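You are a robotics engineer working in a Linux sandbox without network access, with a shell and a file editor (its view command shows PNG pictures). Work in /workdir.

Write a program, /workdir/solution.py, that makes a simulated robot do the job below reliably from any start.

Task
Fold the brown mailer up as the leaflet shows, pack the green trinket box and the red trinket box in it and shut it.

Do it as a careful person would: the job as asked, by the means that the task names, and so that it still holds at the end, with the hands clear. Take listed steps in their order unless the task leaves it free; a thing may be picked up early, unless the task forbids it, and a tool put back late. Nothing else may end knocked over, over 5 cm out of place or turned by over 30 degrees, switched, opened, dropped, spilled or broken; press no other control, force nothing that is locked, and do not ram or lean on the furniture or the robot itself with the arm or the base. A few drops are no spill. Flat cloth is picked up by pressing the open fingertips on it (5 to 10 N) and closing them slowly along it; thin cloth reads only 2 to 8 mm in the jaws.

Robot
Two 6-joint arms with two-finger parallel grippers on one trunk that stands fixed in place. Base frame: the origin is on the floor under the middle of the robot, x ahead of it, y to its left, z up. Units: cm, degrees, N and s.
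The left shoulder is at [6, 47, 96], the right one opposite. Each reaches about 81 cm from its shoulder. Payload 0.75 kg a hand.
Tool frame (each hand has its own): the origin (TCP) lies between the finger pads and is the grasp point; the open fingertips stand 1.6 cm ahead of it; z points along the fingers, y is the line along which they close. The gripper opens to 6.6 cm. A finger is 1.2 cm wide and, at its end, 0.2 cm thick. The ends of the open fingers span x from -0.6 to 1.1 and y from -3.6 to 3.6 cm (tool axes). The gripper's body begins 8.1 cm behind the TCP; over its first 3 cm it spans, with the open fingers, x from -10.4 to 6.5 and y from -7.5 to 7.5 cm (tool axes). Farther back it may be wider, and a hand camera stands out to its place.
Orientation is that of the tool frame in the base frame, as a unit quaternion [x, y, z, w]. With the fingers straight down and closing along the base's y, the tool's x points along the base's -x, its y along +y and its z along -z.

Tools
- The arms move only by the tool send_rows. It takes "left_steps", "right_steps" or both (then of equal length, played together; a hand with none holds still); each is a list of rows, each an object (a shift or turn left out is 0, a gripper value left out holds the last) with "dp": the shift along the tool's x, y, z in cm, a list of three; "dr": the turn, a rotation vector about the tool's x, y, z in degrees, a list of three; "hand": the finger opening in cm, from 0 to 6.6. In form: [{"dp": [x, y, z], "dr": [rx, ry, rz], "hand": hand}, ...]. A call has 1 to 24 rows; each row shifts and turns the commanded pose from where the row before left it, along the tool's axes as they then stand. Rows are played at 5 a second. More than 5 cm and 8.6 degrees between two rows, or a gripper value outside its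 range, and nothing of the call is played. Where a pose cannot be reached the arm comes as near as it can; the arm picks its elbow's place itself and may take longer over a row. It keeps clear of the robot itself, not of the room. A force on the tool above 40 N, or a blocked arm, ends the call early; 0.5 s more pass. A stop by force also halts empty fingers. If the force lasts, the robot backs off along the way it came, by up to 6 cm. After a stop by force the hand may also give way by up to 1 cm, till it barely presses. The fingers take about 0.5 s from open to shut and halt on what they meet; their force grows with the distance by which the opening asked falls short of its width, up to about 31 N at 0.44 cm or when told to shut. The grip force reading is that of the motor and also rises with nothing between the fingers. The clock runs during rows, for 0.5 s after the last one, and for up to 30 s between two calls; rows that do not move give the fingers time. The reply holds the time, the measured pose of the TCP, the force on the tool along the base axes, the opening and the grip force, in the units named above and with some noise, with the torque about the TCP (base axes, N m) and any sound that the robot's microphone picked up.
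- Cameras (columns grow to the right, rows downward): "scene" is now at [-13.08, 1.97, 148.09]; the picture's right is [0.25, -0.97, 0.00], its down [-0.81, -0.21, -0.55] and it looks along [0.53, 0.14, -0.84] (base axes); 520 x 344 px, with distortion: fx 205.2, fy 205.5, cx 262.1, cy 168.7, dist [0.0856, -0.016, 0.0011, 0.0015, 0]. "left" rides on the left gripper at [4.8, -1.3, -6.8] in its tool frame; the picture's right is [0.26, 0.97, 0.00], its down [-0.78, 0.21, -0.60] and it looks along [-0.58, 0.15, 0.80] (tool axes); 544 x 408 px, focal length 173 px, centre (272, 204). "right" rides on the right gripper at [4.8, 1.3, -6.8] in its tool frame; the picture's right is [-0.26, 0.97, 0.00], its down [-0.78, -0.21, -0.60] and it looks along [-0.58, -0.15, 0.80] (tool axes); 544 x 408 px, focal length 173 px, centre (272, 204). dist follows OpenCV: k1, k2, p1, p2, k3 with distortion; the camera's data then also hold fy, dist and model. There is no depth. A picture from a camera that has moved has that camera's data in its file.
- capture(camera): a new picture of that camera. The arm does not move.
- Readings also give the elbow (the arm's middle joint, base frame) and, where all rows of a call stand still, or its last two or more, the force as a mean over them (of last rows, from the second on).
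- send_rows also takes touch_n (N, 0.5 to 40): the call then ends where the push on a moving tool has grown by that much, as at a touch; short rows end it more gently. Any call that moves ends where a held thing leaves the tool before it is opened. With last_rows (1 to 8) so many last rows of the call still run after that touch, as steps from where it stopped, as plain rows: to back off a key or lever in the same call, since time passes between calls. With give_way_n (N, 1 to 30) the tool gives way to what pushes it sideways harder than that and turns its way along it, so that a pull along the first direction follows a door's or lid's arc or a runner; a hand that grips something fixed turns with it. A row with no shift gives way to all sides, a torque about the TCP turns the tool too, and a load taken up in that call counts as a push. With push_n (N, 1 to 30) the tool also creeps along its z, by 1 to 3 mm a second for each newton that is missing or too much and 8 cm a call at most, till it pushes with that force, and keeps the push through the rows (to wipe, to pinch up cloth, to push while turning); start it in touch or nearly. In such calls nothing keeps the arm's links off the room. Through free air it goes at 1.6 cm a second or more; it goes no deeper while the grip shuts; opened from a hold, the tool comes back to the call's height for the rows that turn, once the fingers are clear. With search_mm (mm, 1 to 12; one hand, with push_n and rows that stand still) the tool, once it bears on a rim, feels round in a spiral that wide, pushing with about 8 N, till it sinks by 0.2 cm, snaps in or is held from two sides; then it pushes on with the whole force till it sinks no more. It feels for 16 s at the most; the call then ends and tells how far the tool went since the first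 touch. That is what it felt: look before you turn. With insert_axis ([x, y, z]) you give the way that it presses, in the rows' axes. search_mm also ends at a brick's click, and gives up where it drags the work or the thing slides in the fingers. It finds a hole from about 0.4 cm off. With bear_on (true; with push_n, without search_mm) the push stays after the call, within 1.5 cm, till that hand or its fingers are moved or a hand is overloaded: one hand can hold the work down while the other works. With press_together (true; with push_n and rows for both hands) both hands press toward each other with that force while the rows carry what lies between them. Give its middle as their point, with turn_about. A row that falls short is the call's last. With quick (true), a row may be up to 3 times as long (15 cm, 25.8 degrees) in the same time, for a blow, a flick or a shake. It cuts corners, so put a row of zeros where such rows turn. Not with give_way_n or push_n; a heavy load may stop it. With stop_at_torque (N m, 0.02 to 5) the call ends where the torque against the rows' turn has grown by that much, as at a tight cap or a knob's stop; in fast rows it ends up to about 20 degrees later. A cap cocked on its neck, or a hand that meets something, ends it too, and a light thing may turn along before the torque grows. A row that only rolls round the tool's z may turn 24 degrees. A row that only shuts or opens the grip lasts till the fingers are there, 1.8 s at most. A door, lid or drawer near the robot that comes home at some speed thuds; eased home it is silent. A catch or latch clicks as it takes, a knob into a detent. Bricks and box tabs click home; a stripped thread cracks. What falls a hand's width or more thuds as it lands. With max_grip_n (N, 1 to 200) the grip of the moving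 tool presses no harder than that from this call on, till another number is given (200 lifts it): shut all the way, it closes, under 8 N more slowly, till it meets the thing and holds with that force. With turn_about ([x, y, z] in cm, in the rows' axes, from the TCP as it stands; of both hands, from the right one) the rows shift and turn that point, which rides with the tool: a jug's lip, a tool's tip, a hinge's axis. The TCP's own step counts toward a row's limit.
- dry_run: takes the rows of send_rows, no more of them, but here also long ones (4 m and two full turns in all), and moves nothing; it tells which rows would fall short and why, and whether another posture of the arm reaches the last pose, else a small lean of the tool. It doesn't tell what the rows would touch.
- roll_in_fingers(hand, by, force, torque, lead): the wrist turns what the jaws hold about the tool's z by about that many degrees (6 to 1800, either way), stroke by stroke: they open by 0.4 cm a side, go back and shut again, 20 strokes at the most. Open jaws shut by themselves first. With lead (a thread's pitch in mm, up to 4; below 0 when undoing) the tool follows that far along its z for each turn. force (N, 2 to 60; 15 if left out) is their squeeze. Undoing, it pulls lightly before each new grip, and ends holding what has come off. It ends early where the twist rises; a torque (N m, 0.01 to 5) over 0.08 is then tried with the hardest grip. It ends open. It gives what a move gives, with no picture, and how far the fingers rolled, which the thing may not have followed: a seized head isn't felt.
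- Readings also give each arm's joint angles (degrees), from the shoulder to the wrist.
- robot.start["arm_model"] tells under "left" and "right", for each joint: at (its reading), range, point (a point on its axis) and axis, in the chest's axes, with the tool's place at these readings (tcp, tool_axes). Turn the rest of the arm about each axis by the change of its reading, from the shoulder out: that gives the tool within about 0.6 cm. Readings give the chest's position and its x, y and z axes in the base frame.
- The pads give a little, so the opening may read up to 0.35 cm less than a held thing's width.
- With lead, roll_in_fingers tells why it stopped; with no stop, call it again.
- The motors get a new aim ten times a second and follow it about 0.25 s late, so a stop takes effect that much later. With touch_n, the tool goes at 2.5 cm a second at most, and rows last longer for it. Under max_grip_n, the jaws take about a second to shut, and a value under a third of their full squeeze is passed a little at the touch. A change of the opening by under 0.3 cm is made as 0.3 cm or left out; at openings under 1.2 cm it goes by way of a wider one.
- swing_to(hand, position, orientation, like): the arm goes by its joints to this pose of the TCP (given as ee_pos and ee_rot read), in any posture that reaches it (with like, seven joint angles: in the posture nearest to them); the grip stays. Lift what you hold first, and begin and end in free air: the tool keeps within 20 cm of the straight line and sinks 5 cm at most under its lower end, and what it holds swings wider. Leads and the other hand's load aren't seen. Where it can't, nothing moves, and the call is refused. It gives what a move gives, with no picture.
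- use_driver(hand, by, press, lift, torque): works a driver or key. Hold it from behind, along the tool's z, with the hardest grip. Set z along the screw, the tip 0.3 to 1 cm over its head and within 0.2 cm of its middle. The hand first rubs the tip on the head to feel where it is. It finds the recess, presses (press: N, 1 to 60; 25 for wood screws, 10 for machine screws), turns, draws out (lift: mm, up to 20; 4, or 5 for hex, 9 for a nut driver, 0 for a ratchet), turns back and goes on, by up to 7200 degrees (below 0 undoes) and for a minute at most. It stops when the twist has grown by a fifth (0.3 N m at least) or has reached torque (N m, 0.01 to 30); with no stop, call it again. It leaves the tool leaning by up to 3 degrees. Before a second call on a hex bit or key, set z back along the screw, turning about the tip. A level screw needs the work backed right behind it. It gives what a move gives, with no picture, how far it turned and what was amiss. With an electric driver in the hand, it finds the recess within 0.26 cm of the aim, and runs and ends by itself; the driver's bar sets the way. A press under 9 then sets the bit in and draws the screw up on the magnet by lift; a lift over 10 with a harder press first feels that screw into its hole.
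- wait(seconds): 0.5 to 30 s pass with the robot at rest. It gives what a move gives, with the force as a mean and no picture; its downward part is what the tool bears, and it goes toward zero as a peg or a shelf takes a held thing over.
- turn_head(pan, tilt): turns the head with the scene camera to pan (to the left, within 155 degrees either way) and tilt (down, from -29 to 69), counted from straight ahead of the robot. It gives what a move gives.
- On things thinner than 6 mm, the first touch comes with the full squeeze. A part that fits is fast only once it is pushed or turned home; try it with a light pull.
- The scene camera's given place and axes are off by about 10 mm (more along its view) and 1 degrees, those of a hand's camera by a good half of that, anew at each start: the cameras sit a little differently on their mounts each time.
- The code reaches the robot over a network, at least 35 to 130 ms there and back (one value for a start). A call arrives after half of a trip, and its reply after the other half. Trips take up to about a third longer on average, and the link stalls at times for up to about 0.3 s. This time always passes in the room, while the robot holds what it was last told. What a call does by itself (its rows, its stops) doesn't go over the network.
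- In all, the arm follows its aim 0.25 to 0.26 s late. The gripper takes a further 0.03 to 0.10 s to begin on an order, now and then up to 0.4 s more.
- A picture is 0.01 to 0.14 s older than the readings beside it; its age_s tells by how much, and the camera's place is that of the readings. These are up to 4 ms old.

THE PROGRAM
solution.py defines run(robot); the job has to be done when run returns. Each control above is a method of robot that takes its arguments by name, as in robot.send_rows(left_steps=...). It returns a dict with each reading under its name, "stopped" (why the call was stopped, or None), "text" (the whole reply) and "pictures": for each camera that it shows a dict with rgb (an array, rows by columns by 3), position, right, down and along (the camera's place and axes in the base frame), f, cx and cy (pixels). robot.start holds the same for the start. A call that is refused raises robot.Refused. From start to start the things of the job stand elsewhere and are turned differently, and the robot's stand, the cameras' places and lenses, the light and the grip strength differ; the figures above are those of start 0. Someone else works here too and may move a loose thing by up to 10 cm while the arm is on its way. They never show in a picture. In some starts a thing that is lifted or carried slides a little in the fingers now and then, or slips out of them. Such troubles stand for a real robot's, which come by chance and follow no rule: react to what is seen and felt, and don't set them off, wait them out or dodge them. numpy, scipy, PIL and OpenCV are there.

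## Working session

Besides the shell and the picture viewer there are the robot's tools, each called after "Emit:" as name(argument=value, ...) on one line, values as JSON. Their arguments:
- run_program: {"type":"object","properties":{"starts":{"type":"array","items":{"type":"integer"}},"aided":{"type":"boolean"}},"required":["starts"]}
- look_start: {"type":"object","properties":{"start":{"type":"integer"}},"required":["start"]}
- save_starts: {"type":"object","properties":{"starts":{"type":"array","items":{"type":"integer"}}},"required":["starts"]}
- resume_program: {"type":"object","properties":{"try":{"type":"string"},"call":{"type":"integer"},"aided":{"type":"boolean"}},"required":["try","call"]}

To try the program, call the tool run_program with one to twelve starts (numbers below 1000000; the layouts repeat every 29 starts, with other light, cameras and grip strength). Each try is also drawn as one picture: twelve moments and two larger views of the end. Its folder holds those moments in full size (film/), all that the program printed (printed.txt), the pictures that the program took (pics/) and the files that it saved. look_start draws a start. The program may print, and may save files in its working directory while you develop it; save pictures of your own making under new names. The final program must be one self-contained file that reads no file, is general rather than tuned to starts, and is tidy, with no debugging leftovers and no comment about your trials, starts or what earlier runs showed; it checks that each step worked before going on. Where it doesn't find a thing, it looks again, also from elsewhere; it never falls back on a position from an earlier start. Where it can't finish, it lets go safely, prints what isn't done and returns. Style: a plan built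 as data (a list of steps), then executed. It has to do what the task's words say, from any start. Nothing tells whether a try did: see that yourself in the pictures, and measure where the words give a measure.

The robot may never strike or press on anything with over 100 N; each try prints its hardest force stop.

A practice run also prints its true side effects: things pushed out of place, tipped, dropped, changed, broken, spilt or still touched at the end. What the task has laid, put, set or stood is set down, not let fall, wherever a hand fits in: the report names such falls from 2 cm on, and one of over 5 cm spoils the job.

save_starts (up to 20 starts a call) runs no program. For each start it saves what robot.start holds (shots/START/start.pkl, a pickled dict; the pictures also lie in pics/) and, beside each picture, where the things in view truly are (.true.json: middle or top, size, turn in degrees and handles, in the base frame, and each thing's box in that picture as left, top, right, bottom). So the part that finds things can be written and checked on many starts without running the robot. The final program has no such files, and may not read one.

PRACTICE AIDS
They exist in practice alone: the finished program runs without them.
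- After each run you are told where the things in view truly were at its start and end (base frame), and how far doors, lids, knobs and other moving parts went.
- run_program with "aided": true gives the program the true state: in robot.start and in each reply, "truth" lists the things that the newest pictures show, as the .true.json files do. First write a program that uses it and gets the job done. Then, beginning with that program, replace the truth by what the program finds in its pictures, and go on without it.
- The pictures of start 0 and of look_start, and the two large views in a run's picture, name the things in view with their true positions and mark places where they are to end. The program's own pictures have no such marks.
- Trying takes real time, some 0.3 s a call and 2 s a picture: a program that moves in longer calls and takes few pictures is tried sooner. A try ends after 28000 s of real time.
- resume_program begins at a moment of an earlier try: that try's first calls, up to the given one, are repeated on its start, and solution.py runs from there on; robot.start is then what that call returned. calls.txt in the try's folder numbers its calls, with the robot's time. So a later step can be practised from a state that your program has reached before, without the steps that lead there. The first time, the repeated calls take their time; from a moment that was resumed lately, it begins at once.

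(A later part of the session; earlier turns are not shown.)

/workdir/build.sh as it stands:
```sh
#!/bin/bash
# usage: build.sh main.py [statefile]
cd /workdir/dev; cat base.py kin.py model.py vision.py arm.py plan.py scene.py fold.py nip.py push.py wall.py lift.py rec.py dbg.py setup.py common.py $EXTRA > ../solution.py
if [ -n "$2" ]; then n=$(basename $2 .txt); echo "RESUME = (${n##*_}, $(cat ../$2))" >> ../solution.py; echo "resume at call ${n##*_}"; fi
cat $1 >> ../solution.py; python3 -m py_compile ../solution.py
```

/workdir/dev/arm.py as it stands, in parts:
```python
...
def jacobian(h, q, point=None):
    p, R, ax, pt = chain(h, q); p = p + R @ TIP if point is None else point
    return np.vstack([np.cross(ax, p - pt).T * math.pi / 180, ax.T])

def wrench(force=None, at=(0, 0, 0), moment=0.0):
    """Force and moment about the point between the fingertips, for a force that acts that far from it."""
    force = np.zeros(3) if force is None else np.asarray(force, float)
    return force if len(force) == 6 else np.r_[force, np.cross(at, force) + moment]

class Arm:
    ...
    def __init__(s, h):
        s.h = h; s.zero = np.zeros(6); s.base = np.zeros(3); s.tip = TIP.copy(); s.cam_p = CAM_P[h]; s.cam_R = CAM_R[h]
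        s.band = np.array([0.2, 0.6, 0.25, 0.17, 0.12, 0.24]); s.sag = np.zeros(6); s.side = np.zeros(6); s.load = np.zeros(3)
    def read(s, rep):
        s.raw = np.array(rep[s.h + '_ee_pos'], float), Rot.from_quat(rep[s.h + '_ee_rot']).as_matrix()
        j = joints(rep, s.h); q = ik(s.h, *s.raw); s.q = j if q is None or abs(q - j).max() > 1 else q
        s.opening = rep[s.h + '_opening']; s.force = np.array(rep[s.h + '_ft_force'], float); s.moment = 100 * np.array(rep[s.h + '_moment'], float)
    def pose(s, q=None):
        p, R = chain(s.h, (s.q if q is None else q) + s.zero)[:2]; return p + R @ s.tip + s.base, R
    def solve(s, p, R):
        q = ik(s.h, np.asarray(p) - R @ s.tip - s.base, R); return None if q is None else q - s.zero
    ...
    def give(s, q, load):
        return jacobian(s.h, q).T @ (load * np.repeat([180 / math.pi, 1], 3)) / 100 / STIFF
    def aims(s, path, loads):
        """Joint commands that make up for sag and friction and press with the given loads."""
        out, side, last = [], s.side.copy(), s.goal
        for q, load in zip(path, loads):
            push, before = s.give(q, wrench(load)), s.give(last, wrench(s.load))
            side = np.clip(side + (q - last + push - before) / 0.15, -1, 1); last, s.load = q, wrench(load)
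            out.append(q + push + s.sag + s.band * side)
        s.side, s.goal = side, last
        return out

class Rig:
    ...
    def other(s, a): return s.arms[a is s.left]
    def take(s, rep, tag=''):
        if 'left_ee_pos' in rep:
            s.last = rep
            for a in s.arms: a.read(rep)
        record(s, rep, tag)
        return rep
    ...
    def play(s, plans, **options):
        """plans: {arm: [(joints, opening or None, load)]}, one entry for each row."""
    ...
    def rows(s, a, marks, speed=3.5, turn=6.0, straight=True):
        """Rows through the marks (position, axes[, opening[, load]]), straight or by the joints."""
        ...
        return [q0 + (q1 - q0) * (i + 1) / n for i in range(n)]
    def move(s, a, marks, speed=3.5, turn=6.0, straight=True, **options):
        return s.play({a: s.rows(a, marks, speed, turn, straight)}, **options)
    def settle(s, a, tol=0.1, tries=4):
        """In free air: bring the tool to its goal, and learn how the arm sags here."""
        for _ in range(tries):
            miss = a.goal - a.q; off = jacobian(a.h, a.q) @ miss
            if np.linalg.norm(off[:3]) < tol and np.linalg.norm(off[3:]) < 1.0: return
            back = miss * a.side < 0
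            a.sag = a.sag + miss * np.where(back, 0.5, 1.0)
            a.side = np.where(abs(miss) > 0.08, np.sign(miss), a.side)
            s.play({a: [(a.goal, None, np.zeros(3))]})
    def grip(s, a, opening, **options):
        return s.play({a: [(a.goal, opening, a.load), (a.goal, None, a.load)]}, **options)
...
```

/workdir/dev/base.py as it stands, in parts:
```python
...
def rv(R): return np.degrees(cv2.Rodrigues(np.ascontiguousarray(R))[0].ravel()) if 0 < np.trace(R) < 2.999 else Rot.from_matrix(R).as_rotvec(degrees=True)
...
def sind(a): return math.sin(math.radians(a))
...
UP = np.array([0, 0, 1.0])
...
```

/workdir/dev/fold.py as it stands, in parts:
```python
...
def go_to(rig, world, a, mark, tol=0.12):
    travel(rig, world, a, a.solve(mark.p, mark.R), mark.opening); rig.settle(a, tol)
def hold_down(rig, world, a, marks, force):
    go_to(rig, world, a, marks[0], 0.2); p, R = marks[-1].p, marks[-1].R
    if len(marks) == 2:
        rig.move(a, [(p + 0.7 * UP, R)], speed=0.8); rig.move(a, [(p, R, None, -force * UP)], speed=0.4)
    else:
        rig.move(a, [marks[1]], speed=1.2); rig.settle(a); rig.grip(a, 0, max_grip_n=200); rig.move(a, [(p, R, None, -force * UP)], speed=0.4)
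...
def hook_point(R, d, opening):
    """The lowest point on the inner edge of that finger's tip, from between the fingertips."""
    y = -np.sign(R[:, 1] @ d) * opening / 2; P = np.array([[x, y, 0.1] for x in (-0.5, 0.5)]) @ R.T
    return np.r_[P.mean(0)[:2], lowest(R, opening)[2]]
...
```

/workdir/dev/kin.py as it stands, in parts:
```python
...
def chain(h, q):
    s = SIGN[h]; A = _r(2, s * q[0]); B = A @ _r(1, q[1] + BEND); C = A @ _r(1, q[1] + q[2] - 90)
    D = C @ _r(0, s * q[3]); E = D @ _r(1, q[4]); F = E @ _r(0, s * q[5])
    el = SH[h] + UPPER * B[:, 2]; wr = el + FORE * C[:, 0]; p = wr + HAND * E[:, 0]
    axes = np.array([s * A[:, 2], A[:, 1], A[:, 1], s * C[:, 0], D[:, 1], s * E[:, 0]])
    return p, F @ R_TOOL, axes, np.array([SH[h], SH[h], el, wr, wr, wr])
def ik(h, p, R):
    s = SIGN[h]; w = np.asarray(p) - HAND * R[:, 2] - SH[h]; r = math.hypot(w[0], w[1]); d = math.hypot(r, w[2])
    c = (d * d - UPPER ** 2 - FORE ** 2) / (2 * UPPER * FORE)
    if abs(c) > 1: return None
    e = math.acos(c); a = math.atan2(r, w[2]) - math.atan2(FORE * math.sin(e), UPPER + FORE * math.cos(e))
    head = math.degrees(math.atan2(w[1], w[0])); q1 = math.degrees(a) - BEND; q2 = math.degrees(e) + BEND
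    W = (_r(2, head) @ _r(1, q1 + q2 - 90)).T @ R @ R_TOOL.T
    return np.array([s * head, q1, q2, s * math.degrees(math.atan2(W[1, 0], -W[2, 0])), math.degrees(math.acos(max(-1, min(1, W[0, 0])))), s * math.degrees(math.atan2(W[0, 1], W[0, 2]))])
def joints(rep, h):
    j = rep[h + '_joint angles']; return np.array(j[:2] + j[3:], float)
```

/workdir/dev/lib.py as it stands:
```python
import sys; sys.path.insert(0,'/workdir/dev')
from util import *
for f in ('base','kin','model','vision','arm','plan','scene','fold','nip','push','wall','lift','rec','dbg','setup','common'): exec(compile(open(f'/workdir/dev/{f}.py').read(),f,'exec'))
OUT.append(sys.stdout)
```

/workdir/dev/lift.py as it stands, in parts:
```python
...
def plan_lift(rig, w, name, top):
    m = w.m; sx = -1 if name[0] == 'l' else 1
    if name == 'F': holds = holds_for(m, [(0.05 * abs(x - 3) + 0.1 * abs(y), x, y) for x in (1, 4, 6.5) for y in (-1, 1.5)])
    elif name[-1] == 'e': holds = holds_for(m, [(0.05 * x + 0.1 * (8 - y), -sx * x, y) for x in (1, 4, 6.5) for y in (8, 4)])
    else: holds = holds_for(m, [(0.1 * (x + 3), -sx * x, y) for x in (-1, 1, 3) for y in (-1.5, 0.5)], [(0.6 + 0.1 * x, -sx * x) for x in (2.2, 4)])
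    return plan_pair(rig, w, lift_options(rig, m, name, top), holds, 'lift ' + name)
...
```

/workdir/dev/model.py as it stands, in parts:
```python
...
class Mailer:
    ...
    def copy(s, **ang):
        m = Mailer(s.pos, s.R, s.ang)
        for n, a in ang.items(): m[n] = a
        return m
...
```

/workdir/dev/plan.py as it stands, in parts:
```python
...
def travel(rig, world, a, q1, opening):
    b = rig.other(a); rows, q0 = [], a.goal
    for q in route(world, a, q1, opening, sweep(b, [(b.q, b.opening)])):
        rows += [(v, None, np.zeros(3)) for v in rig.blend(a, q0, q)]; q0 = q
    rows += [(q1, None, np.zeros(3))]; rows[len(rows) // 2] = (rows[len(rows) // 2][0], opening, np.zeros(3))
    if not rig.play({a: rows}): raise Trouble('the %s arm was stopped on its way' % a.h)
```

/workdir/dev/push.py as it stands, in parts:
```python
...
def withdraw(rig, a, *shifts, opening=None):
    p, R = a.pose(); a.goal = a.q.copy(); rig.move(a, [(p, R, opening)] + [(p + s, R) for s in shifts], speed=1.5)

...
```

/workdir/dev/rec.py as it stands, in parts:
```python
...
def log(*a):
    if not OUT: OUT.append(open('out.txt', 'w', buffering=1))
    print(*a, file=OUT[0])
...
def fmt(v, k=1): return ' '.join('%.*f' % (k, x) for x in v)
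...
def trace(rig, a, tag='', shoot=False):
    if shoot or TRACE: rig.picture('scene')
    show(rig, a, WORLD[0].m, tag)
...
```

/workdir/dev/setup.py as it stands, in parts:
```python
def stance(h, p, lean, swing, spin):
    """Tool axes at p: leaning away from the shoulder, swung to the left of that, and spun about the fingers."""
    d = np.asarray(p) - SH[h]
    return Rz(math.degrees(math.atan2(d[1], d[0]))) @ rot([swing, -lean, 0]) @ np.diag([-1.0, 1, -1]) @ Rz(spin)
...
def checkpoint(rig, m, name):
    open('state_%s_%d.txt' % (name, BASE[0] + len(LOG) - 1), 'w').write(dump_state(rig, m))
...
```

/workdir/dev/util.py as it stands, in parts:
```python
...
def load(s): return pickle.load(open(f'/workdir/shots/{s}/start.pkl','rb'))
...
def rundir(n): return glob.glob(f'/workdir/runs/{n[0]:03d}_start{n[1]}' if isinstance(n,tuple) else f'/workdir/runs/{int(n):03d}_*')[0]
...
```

```bash
cd /workdir && cat runs/023_start4/out.txt; ls runs/023_start4
```

```text
plan carry left cost 0.24 gap 1.00 z [ 0.    0.05 -1.  ] x [-1. -0.  0.]
grip l#191 [-2.5 -5.7 3.5] e[-0.1 0.1 -0.0] F[4 1 1] M[5 5 2] o0.21 g33 F=87 lfe=-34 rfe=-34 |33.5 13.0 -63
  => F=87 lfe=-34 rfe=-34 |35.8 6.9 -73
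plan lift lbe left cost 2.06 gaps 0.59 0.55 z [ 0.12  0.   -0.99] x [ 0. -1. -0.] hold [6.5  4.   0.44] [-0.45  0.15 -0.88]
hold r#205 [6.7 4.0 0.4] e[0.2 -0.0 -0.2] F[2 -2 27] M[-27 -4 14] o0.00 g26 F=87 rfe=-34 |35.8 6.9 -73
land l#213 [-12.3 7.9 0.3] e[-0.1 -0.0 -0.0] F[-0 -1 10] M[-11 29 1] o3.43 g1 F=87 rfe=-34 |35.8 6.9 -73
slide l#215 [-11.5 8.0 0.5] e[0.2 0.1 0.2] F[-7 -2 1] M[-0 2 -2] o3.46 g2 F=87 lbe=2 rfe=-34 |35.8 6.9 -73
follow x[0 0 0] l#217 [-10.5 7.7 3.2] e[0.4 -0.2 0.0] F[-0 0 -2] M[2 -5 1] o3.41 g0 F=87 rfe=-34 |35.8 6.9 -73
follow x[0 0 0] l#219 [-8.8 7.8 4.2] e[0.2 -0.1 0.2] F[-3 -2 0] M[-1 -5 -3] o3.41 g0 F=87 rfe=-34 |35.8 6.9 -73
follow x[-1 0 -1] l#221 [-6.4 7.8 4.1] e[0.2 -0.1 0.1] F[-5 -2 1] M[4 -5 2] o3.41 g0 F=87 rfe=-34 |35.8 6.9 -73
follow x[-1 0 -1] l#223 [-4.7 7.7 3.4] e[-0.1 -0.2 -0.2] F[-4 -2 1] M[3 -6 0] o3.41 g0 F=87 rfe=-34 |35.8 6.9 -73
follow x[-1 1 -0] l#225 [-3.6 7.8 1.7] e[-0.4 -0.1 -0.6] F[-5 -1 1] M[-5 5 -3] o3.41 g0 F=87 rfe=-34 |35.8 6.9 -73
follow x[-1 1 2] l#227 [-3.3 8.0 0.9] e[-0.4 0.1 -0.5] F[-5 -2 2] M[-3 3 -5] o3.41 g0 F=87 rfe=-34 |35.8 6.9 -73
follow x[0 0 0] l#229 [-6.5 8.1 3.9] e[0.1 0.2 -0.1] F[4 2 -2] M[-2 5 1] o3.41 g0 F=87 rfe=-34 |35.8 6.9 -73
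  => F=87 rfe=-34 |35.8 6.9 -73
plan lift rbe right cost 3.13 gaps 0.60 0.79 z [-0.12  0.34 -0.93] x [-0.    0.94  0.34] hold [-4.    4.    0.52] [ 0.64 -0.21 -0.74]
hold l#238 [-4.4 3.9 0.6] e[-0.4 -0.1 -0.1] F[-6 -0 24] M[-22 6 -5] o0.00 g25 F=87 lfe=-34 rfe=-34 |35.8 6.9 -73
land r#250 [12.4 7.6 0.3] e[0.2 -0.1 -0.1] F[4 -6 7] M[-5 -9 -2] o3.41 g0 F=87 lfe=-34 |35.8 6.9 -73
slide r#252 [11.5 7.7 0.4] e[-0.2 -0.1 0.1] F[7 -4 2] M[10 -9 -1] o3.46 g2 F=87 lfe=-34 |35.8 6.9 -73
follow x[0 0 0] r#254 [11.1 7.7 2.6] e[0.2 -0.1 -0.6] F[3 2 -3] M[8 -8 7] o3.46 g2 F=87 lfe=-34 rbe=25 |35.8 6.9 -73
follow x[0 0 0] r#256 [7.9 7.1 3.9] e[-1.2 -0.7 0.0] F[3 -5 1] M[5 -4 9] o3.41 g0 F=87 lfe=-34 rbe=10 |35.8 6.9 -72
follow x[2 0 0] r#258 [6.0 7.5 4.0] e[-0.6 -0.3 0.1] F[4 -5 1] M[4 -1 6] o3.41 g0 F=87 lfe=-34 rbe=10 |35.8 6.9 -72
follow x[3 0 0] r#260 [4.4 7.4 3.0] e[-0.3 -0.5 -0.5] F[4 -6 1] M[5 7 2] o3.41 g0 F=87 lfe=-34 rbe=10 |35.8 6.9 -72
follow x[3 0 2] r#262 [4.0 7.9 1.4] e[0.7 0.1 -0.8] F[4 -7 2] M[-0 2 4] o3.41 g0 F=87 lfe=-34 rbe=10 |35.8 6.9 -72
follow x[3 0 4] r#264 [3.7 8.1 0.8] e[0.9 0.3 -0.6] F[5 -7 1] M[-3 -3 7] o3.41 g0 F=87 lfe=-34 rbe=10 |35.8 6.9 -72
follow x[0 0 0] r#266 [6.6 7.9 3.3] e[0.0 0.0 -0.5] F[-6 6 -2] M[-3 3 -3] o3.41 g0 F=87 lfe=-34 rbe=10 |35.8 6.9 -72
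  => F=87 lfe=-34 rbe=10 |35.9 6.8 -72
calls.txt
film
film.png
log.pkl
out.txt
pics
printed.txt
solution.py
state_carried_199.txt
state_lbe_233.txt
state_rbe_270.txt
```

```bash
cd /workdir && cat > dev/e16.py <<'E'
def raw(rig, qs):
    steps = {}
    for a in rig.arms:
        steps[a.h + '_steps'] = []
        for dq in qs:
            p, R = chain(a.h, a.q0 + dq)[:2]; pos, A = a.cmd; steps[a.h + '_steps'].append({'dp': (A.T @ (p - pos)).tolist(), 'dr': rv(A.T @ R).tolist()}); a.cmd = p, R
    rig.take(rig.robot.send_rows(**steps))
def main(rig, w):
    for a, p in ((rig.left, [40, 22, 92.]), (rig.right, [42, -8, 90.])):
        p = np.array(p); travel(rig, w, a, a.solve(p, stance(a.h, p, 7, 0, 0)), 3.0); a.q0 = a.goal.copy()
    one = np.ones(6)
    def out(tag): log('%-10s t%.1f' % (tag, rig.last['clock']), ' | '.join(fmt(a.q - a.q0, 2) for a in rig.arms))
    def wait(*ts):
        for t in ts: rig.take(rig.robot.wait(seconds=t)); out('  wait')
    log(rig.left.q0, rig.right.q0)
    raw(rig, [-2 * one, -2 * one, -one, 0 * one]); out('from below'); wait(1, 2, 4, 8, 16)
    raw(rig, [2 * one, 2 * one, one, 0 * one]); out('from above'); wait(1, 2, 4, 8, 16)
    raw(rig, [-2 * one, -2 * one, -one]); out('-1')
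    for x in (-0.8, -0.6, -0.4, -0.2, 0, -0.2, -0.4, -0.6, -0.8, -1, -1.2, -1.4, -1.6, -1.8): raw(rig, [x * one]); out('%.1f' % x)
    band = rig.left.band
    for amp in (1.0, 1.5):
        raw(rig, [-2 * one, -2 * one, -one, 0 * one]); out('from below')
        raw(rig, [amp * band * s for s in (1, -1) * 3] + [0 * one]); out('dither %.1f' % amp)
        raw(rig, [2 * one, 2 * one, one, 0 * one]); out('from above')
        raw(rig, [amp * band * s for s in (1, -1) * 3] + [0 * one]); out('dither %.1f' % amp)
E
./build.sh e16.py runs/022_start4/state_carried_180.txt
```

```text
resume at call 180
```

Emit:
resume_program(try="022_start4", call=180, aided=true)

```text
start 4: the program ran to its end; ended at 288 s after 38 calls; force stops 0; side effects: none; picture: runs/024_start4/film.png
truly, at the start (base frame, cm): brown mailer middle [36.8, 13.6, 74.1], turned -76.0 degrees; green trinket box middle [57.3, -11.4, 75.7], turned 76.0 degrees; brown mailer inside top [37.2, 13.7, 74.3], turned -76.0 degrees; red trinket box middle [59.2, -4.3, 75.7], turned 76.0 degrees; brown mailer front wall middle [28.8, 11.6, 74.1], turned to 0.0 degrees (shut 90.0, open 0.0); brown mailer left front ear middle [26.4, 21.8, 74.1], turned to -0.0 degrees (shut 90.0, open 0.0); brown mailer left outer wall middle [34.2, 24.3, 74.1], turned to -0.0 degrees (shut 90.0, open 0.0); brown mailer left wall top middle [33.5, 27.2, 74.1], turned to 0.0 degrees (shut 90.0, open 0.0); brown mailer left inner wall middle [32.8, 30.0, 74.1], turned to 0.0 degrees (shut 90.0, open 0.0); brown mailer back wall middle [44.9, 15.6, 74.1], turned to -0.0 degrees (shut 90.0, open 0.0); brown mailer left back ear middle [42.3, 25.7, 74.1], turned to 0.0 degrees (shut 90.0, open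 0.0); brown mailer right front ear middle [31.4, 1.5, 74.1], turned to -0.0 degrees (shut 90.0, open 0.0); brown mailer right outer wall middle [39.5, 2.9, 74.1], turned to -0.0 degrees (shut 90.0, open 0.0); brown mailer right wall top middle [40.2, 0.0, 74.1], turned to 0.0 degrees (shut 90.0, open 0.0); brown mailer right back ear middle [47.3, 5.4, 74.1], turned to 0.0 degrees (shut 90.0, open 0.0); brown mailer lid middle [52.8, 17.5, 74.1], turned to -0.0 degrees (shut 90.0, open 0.0)
truly, at the end (base frame, cm): brown mailer middle [33.5, 13.0, 74.2], turned -63.0 degrees; green trinket box middle [57.3, -11.4, 75.7], turned 76.0 degrees; brown mailer inside top [33.9, 13.2, 74.3], turned -63.0 degrees; red trinket box middle [59.2, -4.3, 75.7], turned 76.0 degrees; brown mailer right inner wall middle [41.2, -2.0, 74.2], turned to -0.1 degrees (shut 90.0, open 0.0); brown mailer right wall top middle [39.9, 0.6, 74.2], turned to -0.1 degrees (shut 90.0, open 0.0); brown mailer back wall middle [41.0, 16.8, 74.2], turned to 0.0 degrees (shut 90.0, open 0.0); brown mailer left back ear middle [36.1, 26.1, 74.2], turned to 0.5 degrees (shut 90.0, open 0.0); brown mailer right front ear middle [31.7, 0.9, 76.6], turned to -34.1 degrees (shut 90.0, open 0.0); brown mailer left lid wing middle [44.2, 28.7, 74.2], turned to 0.2 degrees (shut 90.0, open 0.0); brown mailer lid middle [48.2, 20.5, 74.2], turned to 0.1 degrees (shut 90.0, open 0.0); brown mailer right outer wall middle [38.5, 3.2, 74.2], turned to 0.3 degrees (shut 90.0, open 0.0); brown mailer left outer wall middle [28.5, 22.9, 74.2], turned to 0.6 degrees (shut 90.0, open 0.0); goods board middle [58.3, -7.9, 74.3], turned 76.0 degrees; brown mailer right back ear middle [45.6, 7.4, 74.2], turned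 to 0.3 degrees (shut 90.0, open 0.0); brown mailer left wall top middle [27.2, 25.5, 74.2], turned to -0.0 degrees (shut 90.0, open 0.0)
truly, parts that move: brown mailer front wall turns from 90 (shut) to 0 (open) degrees: 0 at the start, 0 to 87.1 on the way, 87.1 at the end; brown mailer left front ear turns from 90 (shut) to 0 (open) degrees: -0 at the start, -34.1 to -0 on the way, -34.1 at the end; brown mailer left outer wall turns from 90 (shut) to 0 (open) degrees: -0 at the start, -0 to 0.6 on the way, 0.6 at the end; brown mailer left wall top turns from 90 (shut) to 0 (open) degrees: 0 at the start, 0 to 0 on the way, -0 at the end; brown mailer left inner wall turns from 90 (shut) to 0 (open) degrees: 0 at the start, 0 to 0 on the way, -0 at the end; brown mailer back wall turns from 90 (shut) to 0 (open) degrees: -0 at the start, -0 to -0 on the way, 0 at the end; brown mailer left back ear turns from 90 (shut) to 0 (open) degrees: 0 at the start, 0 to 0.5 on the way, 0.5 at the end; brown mailer right front ear turns from 90 (shut) to 0 (open) degrees: -0 at the start, -34.1 to -0 on the way, -34.1 at the end
```

```bash
cd /workdir && cat runs/024_start4/out.txt
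```

```text
[37.42 11.81 99.51 -2.79 59.24 -2.37] [45.53 32.8  69.16  4.19 70.14  0.67]
from below t193.7 -0.20 -1.10 0.81 -0.32 -1.07 0.02 | 0.05 0.18 -1.05 -0.46 0.24 -0.05
  wait     t195.3 -0.19 -1.07 0.86 -0.28 -1.04 0.01 | 0.06 0.17 -0.81 -0.49 0.26 0.12
  wait     t197.8 -0.20 -1.08 0.99 -0.23 -1.04 -0.12 | 0.09 0.25 -0.82 -0.45 0.30 0.13
  wait     t202.4 -0.19 -1.09 1.11 -0.19 -1.03 -0.09 | 0.10 0.29 -0.73 -0.40 0.28 0.12
  wait     t210.9 -0.13 -0.97 1.19 -0.14 -1.02 0.07 | 0.18 0.37 -0.63 -0.47 0.24 0.22
  wait     t227.5 -0.15 -0.82 1.08 -0.02 -0.73 -0.01 | 0.20 0.38 -0.43 -0.41 0.14 0.10
from above t228.9 0.21 0.32 1.20 0.45 -0.08 0.33 | 0.18 1.57 -0.11 -0.17 0.64 0.39
  wait     t230.4 0.26 0.33 1.04 0.28 0.00 0.45 | 0.16 1.48 -0.19 -0.10 0.67 0.25
  wait     t233.0 0.19 0.23 1.06 0.34 -0.18 0.36 | 0.16 1.45 -0.29 -0.15 0.69 0.27
  wait     t237.5 0.18 0.19 0.89 0.30 -0.07 0.36 | 0.11 1.38 -0.47 -0.08 0.80 0.21
  wait     t246.1 0.08 0.08 0.74 0.37 -0.07 0.23 | 0.09 1.14 -0.41 -0.11 0.62 0.16
  wait     t262.6 0.06 -0.15 0.68 0.25 -0.10 0.36 | 0.08 0.93 -0.63 -0.21 0.82 0.19
-1         t263.8 -1.24 -2.04 -0.41 -1.13 -0.96 -0.92 | -1.13 -0.30 -1.76 -1.51 -0.76 -0.88
-0.8       t264.5 -1.00 -2.02 -0.22 -1.15 -1.03 -0.76 | -1.10 -0.36 -1.63 -1.10 -0.12 -0.90
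-0.6       t265.3 -0.87 -1.68 -0.15 -0.72 -0.85 -0.66 | -0.91 -0.33 -1.13 -0.72 -0.33 -0.72
-0.4       t266.1 -0.73 -1.49 0.07 -0.36 -0.87 -0.52 | -0.61 -0.34 -1.09 -0.82 0.14 -0.34
-0.2       t266.9 -0.57 -1.29 0.30 -0.19 -0.63 -0.28 | -0.33 -0.04 -1.12 -0.67 0.28 -0.21
0.0        t267.6 -0.10 -0.96 0.37 -0.23 -0.43 0.32 | -0.18 -0.02 -0.58 -0.57 0.29 -0.10
-0.2       t268.4 -0.11 -0.93 0.39 -0.23 -0.48 0.31 | -0.20 -0.08 -0.48 -0.47 0.46 -0.14
-0.4       t269.2 -0.13 -0.90 0.35 -0.30 -0.69 0.22 | -0.22 -0.00 -0.61 -0.67 0.34 -0.12
-0.6       t270.0 -0.16 -0.93 0.38 -0.83 -1.02 0.28 | -0.36 -0.04 -0.74 -0.71 -0.21 -0.14
-0.8       t270.7 -0.48 -0.96 0.30 -0.82 -1.15 -0.19 | -0.57 -0.07 -0.74 -0.82 -0.48 -0.34
-1.0       t271.5 -0.49 -1.00 0.34 -1.30 -1.39 -0.24 | -0.66 -0.04 -1.07 -1.16 -0.41 -0.47
-1.2       t272.2 -0.84 -0.96 -0.16 -1.18 -1.32 -0.77 | -0.95 0.05 -1.30 -1.40 -0.63 -0.70
-1.4       t273.0 -1.18 -0.98 -0.37 -1.19 -1.44 -1.24 | -1.15 -0.07 -1.62 -1.45 -0.76 -1.29
-1.6       t273.9 -1.24 -1.25 -0.62 -1.43 -1.70 -1.25 | -1.45 -0.05 -2.18 -1.55 -0.89 -1.56
-1.8       t274.7 -1.54 -1.42 -0.74 -1.49 -1.88 -1.57 | -1.49 -0.06 -2.35 -1.89 -0.94 -1.65
from below t276.1 -0.41 -0.96 0.24 -0.05 -0.45 -0.30 | -0.31 0.30 -1.18 -0.34 0.75 -0.38
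dither 1.0 t278.0 -0.24 -0.50 0.38 -0.08 -0.21 0.05 | -0.19 0.37 -0.75 -0.39 0.74 -0.15
from above t279.4 0.37 0.63 0.66 0.18 0.23 0.60 | 0.14 1.69 -0.13 -0.22 0.70 0.26
dither 1.0 t281.3 0.17 0.26 0.62 -0.16 -0.46 0.16 | 0.11 1.32 -0.26 -0.35 0.02 0.11
from below t282.7 -0.41 -1.01 0.40 -0.01 -0.82 -0.30 | -0.17 -0.07 -0.51 -0.20 -0.13 -0.36
dither 1.5 t284.7 -0.25 -0.34 0.57 0.03 -0.59 0.00 | -0.06 0.65 -0.53 -0.31 0.44 -0.07
from above t286.0 0.31 0.62 1.11 0.13 -0.33 0.69 | 0.25 1.61 -0.15 -0.49 0.51 0.55
dither 1.5 t288.0 -0.06 0.11 0.84 -0.13 -0.19 -0.05 | 0.19 1.10 -0.31 -0.48 0.31 0.35
```

```bash
cd /workdir && cat > /tmp/a.py <<'E'
exec(open('/workdir/dev/lib.py').read())
L=pickle.load(open(rundir(24)+'/log.pkl','rb'))
q0={'left':np.array([37.42,11.81,99.51,-2.79,59.24,-2.37]),'right':np.array([45.53,32.8,69.16,4.19,70.14,0.67])}
for i,(t,rep,arms) in enumerate(L):
    if 'left_ee_pos' in rep and i>3:
        print(i,rep['clock'],' | '.join(fmt(joints(rep,h)-q0[h],2) for h in q0), '|', fmt(np.array(rep['left_ee_pos'])-chain('left',joints(rep,'left'))[0],2), '|', fmt(rep['left_ft_force']))
print(L[10][1].keys())
E
python3 /tmp/a.py
```

```text
4 193.7 -0.22 -1.01 0.69 -0.31 -0.94 -0.03 | 0.07 0.30 -1.16 -0.49 0.36 -0.07 | -0.02 0.00 0.01 | 0.8 0.4 1.7
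5 195.3 -0.22 -1.01 0.79 -0.31 -0.94 -0.03 | 0.07 0.30 -1.06 -0.49 0.36 0.03 | -0.01 -0.02 0.01 | 1.0 0.1 2.0
6 197.8 -0.22 -1.01 0.79 -0.31 -0.94 -0.03 | 0.07 0.30 -0.96 -0.49 0.36 0.03 | -0.07 0.01 -0.05 | -0.3 -0.5 1.2
7 202.4 -0.12 -0.91 0.89 -0.31 -0.94 -0.03 | 0.07 0.40 -0.86 -0.39 0.36 0.03 | -0.05 0.06 0.02 | -0.4 0.7 0.5
8 210.9 -0.12 -0.91 0.99 -0.21 -0.84 -0.03 | 0.17 0.50 -0.76 -0.39 0.36 0.13 | -0.04 0.01 -0.06 | -0.8 1.3 0.4
9 227.5 -0.12 -0.71 0.99 -0.11 -0.74 -0.03 | 0.17 0.60 -0.76 -0.39 0.36 0.13 | -0.04 0.02 0.03 | 0.4 0.8 0.3
10 228.9 0.28 0.39 1.09 0.39 -0.04 0.37 | 0.17 1.70 -0.26 -0.09 0.76 0.33 | -0.01 0.05 -0.01 | 0.1 -0.5 -2.4
11 230.4 0.18 0.39 0.99 0.39 -0.04 0.27 | 0.17 1.60 -0.36 -0.09 0.86 0.23 | -0.04 0.00 0.02 | 0.3 -0.4 -2.4
12 233.0 0.18 0.39 0.89 0.39 -0.04 0.27 | 0.17 1.60 -0.46 -0.19 0.86 0.23 | -0.02 0.03 0.04 | 1.4 -1.0 -2.3
13 237.5 0.18 0.29 0.79 0.29 -0.04 0.27 | 0.17 1.50 -0.56 -0.19 0.86 0.23 | -0.03 0.02 0.03 | -0.4 -1.2 -1.9
14 246.1 0.08 0.19 0.59 0.29 -0.04 0.27 | 0.07 1.30 -0.66 -0.19 0.86 0.23 | -0.06 0.02 0.00 | 0.6 -0.1 -1.0
15 262.6 -0.02 -0.01 0.49 0.29 -0.04 0.17 | 0.07 1.10 -0.76 -0.19 0.86 0.13 | -0.08 0.01 0.01 | 0.9 -0.5 0.3
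16 263.8 -1.22 -1.91 -0.61 -1.21 -0.84 -0.93 | -1.13 -0.20 -1.96 -1.59 -0.64 -0.97 | -0.05 0.03 -0.01 | -0.7 0.4 0.9
17 264.5 -1.02 -1.91 -0.41 -1.21 -0.94 -0.73 | -1.13 -0.20 -1.86 -1.19 -0.04 -0.87 | -0.07 0.01 -0.01 | 1.4 -1.1 1.6
18 265.3 -0.92 -1.61 -0.21 -0.71 -0.84 -0.63 | -0.93 -0.20 -1.36 -0.79 -0.14 -0.77 | -0.04 -0.01 0.02 | -0.4 0.8 2.0
19 266.1 -0.72 -1.41 -0.01 -0.41 -0.84 -0.53 | -0.63 -0.20 -1.26 -0.79 0.26 -0.37 | -0.02 0.02 0.02 | -0.2 -0.6 1.7
20 266.9 -0.52 -1.21 0.19 -0.21 -0.54 -0.33 | -0.33 0.10 -1.26 -0.69 0.36 -0.17 | 0.00 0.04 0.01 | 0.5 0.1 1.1
21 267.6 -0.12 -0.81 0.19 -0.31 -0.34 0.27 | -0.23 0.10 -0.76 -0.49 0.36 -0.17 | -0.07 0.01 0.02 | 0.6 0.4 1.0
22 268.4 -0.12 -0.81 0.19 -0.31 -0.34 0.27 | -0.23 0.10 -0.66 -0.49 0.66 -0.17 | -0.06 0.01 -0.01 | 1.0 -0.6 1.1
23 269.2 -0.12 -0.81 0.19 -0.41 -0.64 0.27 | -0.23 0.10 -0.76 -0.79 0.36 -0.17 | -0.07 0.02 -0.02 | -1.6 0.4 -0.5
24 270.0 -0.22 -0.81 0.19 -0.71 -0.84 0.17 | -0.33 0.10 -0.96 -0.79 -0.04 -0.27 | -0.03 0.01 0.00 | -1.0 0.7 0.4
25 270.7 -0.52 -0.81 0.09 -0.71 -1.04 -0.33 | -0.53 0.10 -0.96 -0.79 -0.34 -0.47 | -0.05 0.04 0.01 | -0.6 -0.6 -0.4
26 271.5 -0.52 -0.81 0.09 -1.21 -1.24 -0.33 | -0.63 0.10 -1.16 -1.19 -0.34 -0.47 | -0.05 0.05 0.02 | -0.9 0.9 -2.3
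27 272.2 -0.82 -0.81 -0.31 -1.21 -1.24 -0.73 | -0.93 0.10 -1.26 -1.39 -0.74 -0.67 | -0.03 0.04 0.03 | -0.7 0.1 -2.0
28 273.0 -1.12 -0.91 -0.51 -1.21 -1.44 -1.23 | -1.13 0.00 -1.76 -1.39 -0.64 -1.37 | -0.03 0.07 -0.02 | 1.0 0.0 -2.1
29 273.9 -1.22 -1.11 -0.81 -1.41 -1.64 -1.33 | -1.43 0.00 -2.26 -1.49 -0.74 -1.57 | -0.04 0.06 0.01 | -0.8 0.2 -2.7
30 274.7 -1.52 -1.31 -0.81 -1.61 -1.84 -1.53 | -1.43 0.00 -2.46 -1.99 -0.84 -1.67 | -0.03 -0.00 0.05 | 0.8 -1.2 -2.2
31 276.1 -0.42 -0.91 0.19 -0.01 -0.44 -0.33 | -0.33 0.40 -1.26 -0.39 0.76 -0.37 | -0.00 0.02 0.01 | 0.3 0.1 0.9
32 278.0 -0.22 -0.41 0.29 -0.11 -0.14 0.07 | -0.23 0.50 -0.96 -0.39 0.86 -0.17 | -0.01 0.02 0.02 | 0.3 -0.3 1.1
33 279.4 0.38 0.79 0.49 0.09 0.36 0.57 | 0.17 1.80 -0.16 -0.19 0.76 0.23 | -0.04 0.01 0.04 | 0.0 0.1 -2.5
34 281.3 0.18 0.39 0.39 -0.11 -0.34 0.07 | 0.07 1.40 -0.36 -0.29 0.16 0.13 | -0.04 0.06 -0.01 | 1.6 -1.6 -1.1
35 282.7 -0.42 -0.91 0.19 -0.01 -0.74 -0.33 | -0.13 0.10 -0.76 -0.29 0.06 -0.27 | -0.07 0.04 -0.04 | 0.5 -0.1 0.4
36 284.7 -0.22 -0.21 0.39 -0.01 -0.54 -0.03 | -0.03 0.70 -0.46 -0.29 0.36 -0.17 | -0.05 0.05 0.00 | 1.8 -0.9 0.9
37 286.0 0.28 0.79 0.89 0.09 -0.24 0.67 | 0.27 1.70 -0.26 -0.39 0.66 0.53 | -0.08 0.03 0.01 | -0.3 -0.1 -3.1
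38 288.0 -0.02 0.19 0.79 -0.11 -0.24 -0.03 | 0.17 1.20 -0.36 -0.49 0.36 0.33 | -0.01 0.05 0.03 | -0.9 1.1 -1.1
dict_keys(['stopped', 'clock', 'left_ee_pos', 'left_ee_rot', 'left_ft_force', 'left_moment', 'left_opening', 'left_grip_force', 'left_joint angles', 'left_elbow', 'right_ee_pos', 'right_ee_rot', 'right_ft_force', 'right_moment', 'right_opening', 'right_grip_force', 'right_joint angles', 'right_elbow', "left joints allow a turn about the tool's z of", "right joints allow a turn about the tool's z of", 'chest position', 'chest axes', 'head pan, tilt', 'truth', 'pictures'])
```

```bash
cd /workdir && cat > /tmp/a.py <<'E'
exec(open('/workdir/dev/lib.py').read())
L=pickle.load(open(rundir(24)+'/log.pkl','rb'))
for h in ('left','right'):
  print(h)
  for i,(t,rep,arms) in enumerate(L):
    if 'left_ee_pos' in rep and i>3 and (i<17 or i>29):
        q=joints(rep,h); p=np.array(rep[h+'_ee_pos']); J=jacobian(h,q,p); J[:3]*=180/math.pi/100
        tau=J.T@np.r_[rep[h+'_ft_force'],rep[h+'_moment']]
        cp,cR=arms[h]['cmd']; qc=ik(h,cp,cR)
        print(i,'err',fmt(qc-q,2),'| tau',fmt(tau,2),'| dp',fmt(p-cp,2))
E
python3 /tmp/a.py
```

```text
left
4 err 0.22 1.01 -0.69 0.31 0.94 0.03 | tau -0.25 -0.81 -0.72 -0.23 -0.20 -0.09 | dp 0.12 0.20 0.45
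5 err 0.22 1.01 -0.79 0.31 0.94 0.03 | tau -0.23 -0.92 -0.90 -0.22 -0.26 -0.07 | dp 0.08 0.21 0.40
6 err 0.22 1.01 -0.79 0.31 0.94 0.03 | tau 0.33 -0.54 -0.42 0.04 -0.09 -0.08 | dp 0.02 0.24 0.34
7 err 0.12 0.91 -0.89 0.31 0.94 0.03 | tau -0.10 -0.21 0.06 -0.09 0.12 -0.04 | dp -0.04 0.27 0.28
8 err 0.12 0.91 -0.99 0.21 0.84 0.03 | tau -0.20 -0.20 0.25 -0.16 0.20 -0.06 | dp -0.12 0.25 0.14
9 err 0.12 0.71 -0.99 0.11 0.74 0.03 | tau -0.36 -0.14 -0.05 -0.14 0.01 -0.02 | dp -0.17 0.26 0.07
10 err -0.28 -0.39 -1.09 -0.39 0.04 -0.37 | tau 0.10 1.06 0.66 0.09 0.04 0.05 | dp -0.69 0.15 -0.89
11 err -0.18 -0.39 -0.99 -0.39 0.04 -0.27 | tau 0.01 1.06 0.63 0.08 0.03 0.05 | dp -0.63 0.13 -0.81
12 err -0.18 -0.39 -0.89 -0.39 0.04 -0.27 | tau -0.08 0.95 0.18 0.06 -0.25 0.07 | dp -0.57 0.12 -0.74
13 err -0.18 -0.29 -0.79 -0.29 0.04 -0.27 | tau 0.50 0.81 0.47 0.26 -0.02 0.02 | dp -0.51 0.10 -0.62
14 err -0.08 -0.19 -0.59 -0.29 0.04 -0.27 | tau -0.15 0.44 0.17 -0.00 -0.05 0.03 | dp -0.41 0.09 -0.46
15 err 0.02 0.01 -0.49 -0.29 0.04 -0.17 | tau -0.11 -0.17 -0.42 0.02 -0.22 0.05 | dp -0.33 0.10 -0.25
16 err 0.22 0.91 -0.39 0.21 -0.16 -0.07 | tau 0.07 -0.41 -0.09 -0.02 0.09 -0.04 | dp -0.11 0.36 0.46
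30 err -0.28 -0.49 -0.99 -0.19 0.04 -0.27 | tau 0.20 1.02 0.39 0.19 -0.11 0.05 | dp -0.58 0.05 -0.91
31 err 0.42 0.91 -0.19 0.01 0.44 0.33 | tau -0.08 -0.44 -0.38 -0.12 -0.11 -0.04 | dp 0.24 0.22 0.62
32 err 0.22 0.41 -0.29 0.11 0.14 -0.07 | tau 0.09 -0.43 -0.42 -0.09 -0.07 -0.07 | dp 0.03 0.23 0.18
33 err -0.38 -0.79 -0.49 -0.09 -0.36 -0.57 | tau -0.08 1.03 0.74 0.06 0.04 0.06 | dp -0.57 0.02 -0.84
34 err -0.18 -0.39 -0.39 0.11 0.34 -0.07 | tau 0.10 0.42 -0.35 0.04 -0.40 0.04 | dp -0.20 0.04 -0.50
35 err 0.42 0.91 -0.19 0.01 0.74 0.33 | tau -0.06 -0.19 -0.27 -0.09 -0.11 -0.04 | dp 0.26 0.18 0.59
36 err 0.22 0.21 -0.39 0.01 0.54 0.03 | tau -0.11 -0.46 -0.91 -0.07 -0.44 -0.03 | dp 0.03 0.19 -0.02
37 err -0.28 -0.79 -0.89 -0.09 0.24 -0.67 | tau 0.07 1.43 1.09 0.13 0.22 0.04 | dp -0.58 0.10 -1.05
38 err 0.02 -0.19 -0.79 0.11 0.24 0.03 | tau -0.12 0.45 0.71 -0.09 0.24 -0.03 | dp -0.27 0.30 -0.53
right
4 err -0.07 -0.30 1.16 0.49 -0.36 0.07 | tau 0.17 -0.73 -0.33 0.00 0.06 -0.06 | dp 0.33 0.19 0.40
5 err -0.07 -0.30 1.06 0.49 -0.36 -0.03 | tau 0.28 -0.88 -0.66 0.08 -0.11 -0.03 | dp 0.25 0.11 0.27
6 err -0.07 -0.30 0.96 0.49 -0.36 -0.03 | tau -0.28 -0.56 -0.36 -0.12 -0.03 -0.07 | dp 0.21 0.13 0.20
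7 err -0.07 -0.40 0.86 0.39 -0.36 -0.03 | tau -0.52 -0.47 -0.26 -0.22 -0.00 -0.05 | dp 0.17 0.12 0.12
8 err -0.17 -0.50 0.76 0.39 -0.36 -0.13 | tau 0.10 0.09 0.05 -0.03 0.03 -0.06 | dp 0.10 0.13 -0.01
9 err -0.17 -0.60 0.76 0.39 -0.36 -0.13 | tau 0.10 -0.16 0.20 0.00 0.24 -0.00 | dp 0.04 0.11 -0.13
10 err -0.17 -1.70 0.26 0.09 -0.76 -0.33 | tau 0.51 1.11 0.51 0.25 -0.09 0.08 | dp -0.30 -0.14 -1.43
11 err -0.17 -1.60 0.36 0.09 -0.86 -0.23 | tau -0.05 0.68 0.08 0.05 -0.28 0.10 | dp -0.28 -0.11 -1.30
12 err -0.17 -1.60 0.46 0.19 -0.86 -0.23 | tau -0.08 0.60 0.04 0.01 -0.26 0.05 | dp -0.24 -0.09 -1.22
13 err -0.17 -1.50 0.56 0.19 -0.86 -0.23 | tau 0.23 1.01 0.23 0.10 -0.29 0.08 | dp -0.18 -0.07 -1.06
14 err -0.07 -1.30 0.66 0.19 -0.86 -0.23 | tau -0.14 1.12 0.25 -0.06 -0.32 0.03 | dp -0.12 -0.05 -0.86
15 err -0.07 -1.10 0.76 0.19 -0.86 -0.13 | tau -0.15 0.56 0.07 -0.02 -0.21 0.02 | dp -0.06 -0.05 -0.56
16 err 0.13 -0.80 0.96 0.59 -0.36 -0.03 | tau -0.05 -0.42 -1.14 -0.06 -0.76 -0.05 | dp 0.36 -0.05 -0.25
30 err -0.37 -1.80 0.66 0.19 -0.96 -0.13 | tau 0.18 1.35 1.03 0.09 0.24 0.05 | dp -0.27 0.11 -1.41
31 err 0.33 -0.40 1.26 0.39 -0.76 0.37 | tau 0.18 -0.39 0.07 0.01 0.23 -0.05 | dp 0.46 -0.10 0.34
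32 err 0.23 -0.50 0.96 0.39 -0.86 0.17 | tau -0.20 0.11 0.93 -0.14 0.71 -0.02 | dp 0.25 -0.17 0.03
33 err -0.17 -1.80 0.16 0.19 -0.76 -0.23 | tau 0.05 0.85 0.45 0.07 0.03 0.07 | dp -0.28 -0.19 -1.53
34 err -0.07 -1.40 0.36 0.29 -0.16 -0.13 | tau -0.29 0.24 -0.31 -0.04 -0.39 0.03 | dp 0.01 -0.01 -1.09
35 err 0.13 -0.10 0.76 0.29 -0.06 0.27 | tau -0.20 -0.51 -0.42 -0.15 -0.16 -0.08 | dp 0.35 0.04 0.35
36 err 0.03 -0.70 0.46 0.29 -0.36 0.17 | tau -0.30 -0.18 0.04 -0.12 0.08 0.00 | dp 0.13 -0.08 -0.34
37 err -0.27 -1.70 0.26 0.39 -0.66 -0.53 | tau -0.11 1.34 0.81 -0.01 0.11 0.04 | dp -0.23 -0.13 -1.45
38 err -0.17 -1.20 0.36 0.49 -0.36 -0.33 | tau -0.39 0.06 -0.41 -0.14 -0.34 -0.02 | dp -0.06 -0.03 -0.88
```

```bash
cd /workdir
python3 - <<'E'
s=open('/workdir/dev/arm.py').read()
s=s.replace("s.band = np.array([0.2, 0.6, 0.25, 0.17, 0.12, 0.24]); s.sag","s.band = np.array([0.28, 0.7, 0.26, 0.2, 0.18, 0.28]); s.planted = False; s.sag")
s=s.replace("""        j = joints(rep, s.h); q = ik(s.h, *s.raw); s.q = j if q is None or abs(q - j).max() > 1 else q
""","""        j = joints(rep, s.h); p, R = chain(s.h, j)[:2]; J = jacobian(s.h, j, p)[:3]
        s.q = j + J.T @ np.linalg.solve(J @ J.T + 0.05 * np.eye(3), s.raw[0] - p - s.shift); s.raw = s.raw[0], chain(s.h, s.q)[1]
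""")
s=s.replace("s.h = h; s.zero","s.h = h; s.shift = np.array([-0.04, 0.025, 0.0]) * 0; s.zero")
old=s[s.index("        out, side, last = [], s.side.copy(), s.goal"):s.index("        s.side, s.goal = side, last")]
s=s.replace(old,"""        out, side, last = [], s.side.copy(), s.q
        for q, load in zip(path, loads):
            side = np.clip(side + (q - last) / 0.08, -1, 1) * (not s.planted); last, s.load = q, wrench(load)
            out.append(q + s.give(q, s.load) + s.sag + s.band * side)
""")
old=s[s.index("            back = miss * a.side < 0"):s.index("    def grip(")]
s=s.replace(old,"""            a.sag = a.sag + 0.7 * miss; s.play({a: [(a.goal, None, np.zeros(3))]})
    def press(s, a, load, opening=None, **options):
        \"\"\"Bear with this load on what the fingers touch now.\"\"\"
        a.goal, a.planted = a.q.copy(), True
        return s.play({a: s.rows(a, [(*a.pose(), opening, load)])}, **options)
""")
s=s.replace("""    def move(s, a, marks, speed=3.5, turn=6.0, straight=True, **options):
        return""","""    def move(s, a, marks, speed=3.5, turn=6.0, straight=True, **options):
        a.planted = False
        return""")
open('/workdir/dev/arm.py','w').write(s)
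s=open('/workdir/dev/plan.py').read()
s=s.replace("    b = rig.other(a); rows, q0 = [], a.goal\n","    b = rig.other(a); rows, q0 = [], a.goal; a.planted = False\n")
open('/workdir/dev/plan.py','w').write(s)
s=open('/workdir/dev/fold.py').read()
s=s.replace("rig.move(a, [(p, R, None, -force * UP)], speed=0.4)","rig.move(a, [(p, R, None, -6 * UP)], speed=0.4); rig.press(a, -force * UP)")
open('/workdir/dev/fold.py','w').write(s)
E
cat > /tmp/a.py <<'E'
exec(open('/workdir/dev/lib.py').read())
for run in (23,(6,0),(6,21)):
  L=pickle.load(open(rundir(run)+'/log.pkl','rb'))
  for h in ('left','right'):
    D=np.array([np.array(rep[h+'_ee_pos'])-chain(h,joints(rep,h))[0] for t,rep,arms in L if 'left_ee_pos' in rep])
    print(run,h,D.mean(0).round(3),D.std(0).round(3))
E
python3 /tmp/a.py
cat > dev/e16.py <<'E'
def main(rig, w):
    m = w.m; a, marks, hold, _ = plan_lift(rig, w, 'lbe', 166); b = rig.other(a); d = m.R[:, 0]; k = marks[1]; R = k.R; off = hook_point(R, d, k.opening)
    hold_down(rig, w, b, hold, 20); trace(rig, b, 'hold'); go_to(rig, w, a, marks[0]); checkpoint(rig, w.m, 'ready')
    for squeeze, down in ((3, 4), (6, 4), (9, 4)):
        rig.move(a, [(k.p + 0.6 * UP, R)], speed=1.0); rig.settle(a); trace(rig, a, 'above'); rig.move(a, [(k.p, R, None, -1 * UP)], speed=0.3); trace(rig, a, 'land')
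        rig.press(a, -down * UP); trace(rig, a, 'press'); p = a.pose()[0]
        rig.move(a, [(p + 0.55 * d, R, None, down * (d - UP))], speed=0.2); trace(rig, a, 'slide', True)
        rig.press(a, down * (d - UP) + squeeze * d); trace(rig, a, 'squeeze', True)
        rig.press(a, squeeze * d - UP); trace(rig, a, 'ease', True); p0 = a.pose()[0]
        for t in (4, 8, 12, 15):
            p = a.pose()[0]; p[2] = p0[2] + 5.35 * sind(t); rig.move(a, [(p, R, None, squeeze * d + UP * (0.33 * t / 5.35 - squeeze * sind(t)))], speed=0.4); trace(rig, a, 'up %d' % t, True)
        rig.take(rig.robot.wait(seconds=3)); trace(rig, a, 'wait', True)
        withdraw(rig, a, -1.0 * d, -1.0 * d + UP)
E
./build.sh e16.py runs/023_start4/state_carried_199.txt
```

```text
23 left [-0.02  0.02  0.02] [0.02 0.02 0.03]
23 right [-0.01 -0.01  0.02] [0.03 0.02 0.04]
(6, 0) left [-0.03  0.02 -0.  ] [0.02 0.03 0.03]
(6, 0) right [-0.03 -0.01 -0.  ] [0.03 0.02 0.04]
(6, 21) left [-0.02  0.02  0.  ] [0.02 0.02 0.04]
(6, 21) right [-0.02 -0.02  0.01] [0.02 0.03 0.04]
resume at call 199
```

Emit:
resume_program(try="023_start4", call=199, aided=true)

```text
start 4: the program ran to its end; ended at 277 s after 82 calls; force stops 0; side effects: parcel is still touched; picture: runs/025_start4/film.png
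truly, at the start (base frame, cm): brown mailer middle [36.8, 13.6, 74.1], turned -76.0 degrees; green trinket box middle [57.3, -11.4, 75.7], turned 76.0 degrees; brown mailer inside top [37.2, 13.7, 74.3], turned -76.0 degrees; red trinket box middle [59.2, -4.3, 75.7], turned 76.0 degrees; brown mailer front wall middle [28.8, 11.6, 74.1], turned to 0.0 degrees (shut 90.0, open 0.0); brown mailer left front ear middle [26.4, 21.8, 74.1], turned to -0.0 degrees (shut 90.0, open 0.0); brown mailer left outer wall middle [34.2, 24.3, 74.1], turned to -0.0 degrees (shut 90.0, open 0.0); brown mailer left wall top middle [33.5, 27.2, 74.1], turned to 0.0 degrees (shut 90.0, open 0.0); brown mailer left inner wall middle [32.8, 30.0, 74.1], turned to 0.0 degrees (shut 90.0, open 0.0); brown mailer back wall middle [44.9, 15.6, 74.1], turned to -0.0 degrees (shut 90.0, open 0.0); brown mailer left back ear middle [42.3, 25.7, 74.1], turned to 0.0 degrees (shut 90.0, open 0.0); brown mailer right front ear middle [31.4, 1.5, 74.1], turned to -0.0 degrees (shut 90.0, open 0.0); brown mailer right outer wall middle [39.5, 2.9, 74.1], turned to -0.0 degrees (shut 90.0, open 0.0); brown mailer right wall top middle [40.2, 0.0, 74.1], turned to 0.0 degrees (shut 90.0, open 0.0); brown mailer right back ear middle [47.3, 5.4, 74.1], turned to 0.0 degrees (shut 90.0, open 0.0); brown mailer lid middle [52.8, 17.5, 74.1], turned to -0.0 degrees (shut 90.0, open 0.0)
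truly, at the end (base frame, cm): brown mailer middle [35.9, 6.9, 74.1], turned -73.0 degrees; green trinket box middle [57.3, -11.4, 75.7], turned 76.0 degrees; brown mailer inside top [36.2, 7.0, 74.3], turned -73.0 degrees; red trinket box middle [59.2, -4.3, 75.7], turned 76.0 degrees; brown mailer left back ear middle [40.6, 19.2, 74.2], turned to 0.6 degrees (shut 90.0, open 0.0); brown mailer right back ear middle [46.7, -0.8, 74.2], turned to 0.4 degrees (shut 90.0, open 0.0); brown mailer right outer wall middle [39.1, -3.7, 74.2], turned to 0.4 degrees (shut 90.0, open 0.0); brown mailer right wall top middle [39.9, -6.5, 74.2], turned to -0.1 degrees (shut 90.0, open 0.0); brown mailer left outer wall middle [32.7, 17.4, 74.2], turned to 0.2 degrees (shut 90.0, open 0.0); brown mailer back wall middle [43.8, 9.3, 74.1], turned to 0.0 degrees (shut 90.0, open 0.0); brown mailer left wall top middle [31.8, 20.3, 74.2], turned to -0.0 degrees (shut 90.0, open 0.0); brown mailer right inner wall middle [40.8, -9.3, 74.2], turned to -0.1 degrees (shut 90.0, open 0.0); brown mailer left inner wall middle [31.0, 23.1, 74.2], turned to -0.0 degrees (shut 90.0, open 0.0); brown mailer right front ear middle [31.9, -4.8, 76.6], turned to -34.0 degrees (shut 90.0, open 0.0); brown mailer left lid wing middle [49.1, 20.4, 74.2], turned to 0.2 degrees (shut 90.0, open 0.0); brown mailer front wall middle [30.3, 5.2, 76.8], turned to 86.8 degrees (shut 90.0, open 0.0)
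truly, parts that move: brown mailer front wall turns from 90 (shut) to 0 (open) degrees: 0 at the start, 0 to 87.1 on the way, 86.8 at the end; brown mailer left front ear turns from 90 (shut) to 0 (open) degrees: -0 at the start, -34.1 to -0 on the way, -34 at the end; brown mailer left outer wall turns from 90 (shut) to 0 (open) degrees: -0 at the start, -0 to 0.6 on the way, 0.2 at the end; brown mailer left wall top turns from 90 (shut) to 0 (open) degrees: 0 at the start, 0 to 0 on the way, -0 at the end; brown mailer left inner wall turns from 90 (shut) to 0 (open) degrees: 0 at the start, 0 to 0 on the way, -0 at the end; brown mailer back wall turns from 90 (shut) to 0 (open) degrees: -0 at the start, -0 to -0 on the way, 0 at the end; brown mailer left back ear turns from 90 (shut) to 0 (open) degrees: 0 at the start, 0 to 13.7 on the way, 0.6 at the end; brown mailer right front ear turns from 90 (shut) to 0 (open) degrees: -0 at the start, -34.1 to -0 on the way, -34 at the end
```

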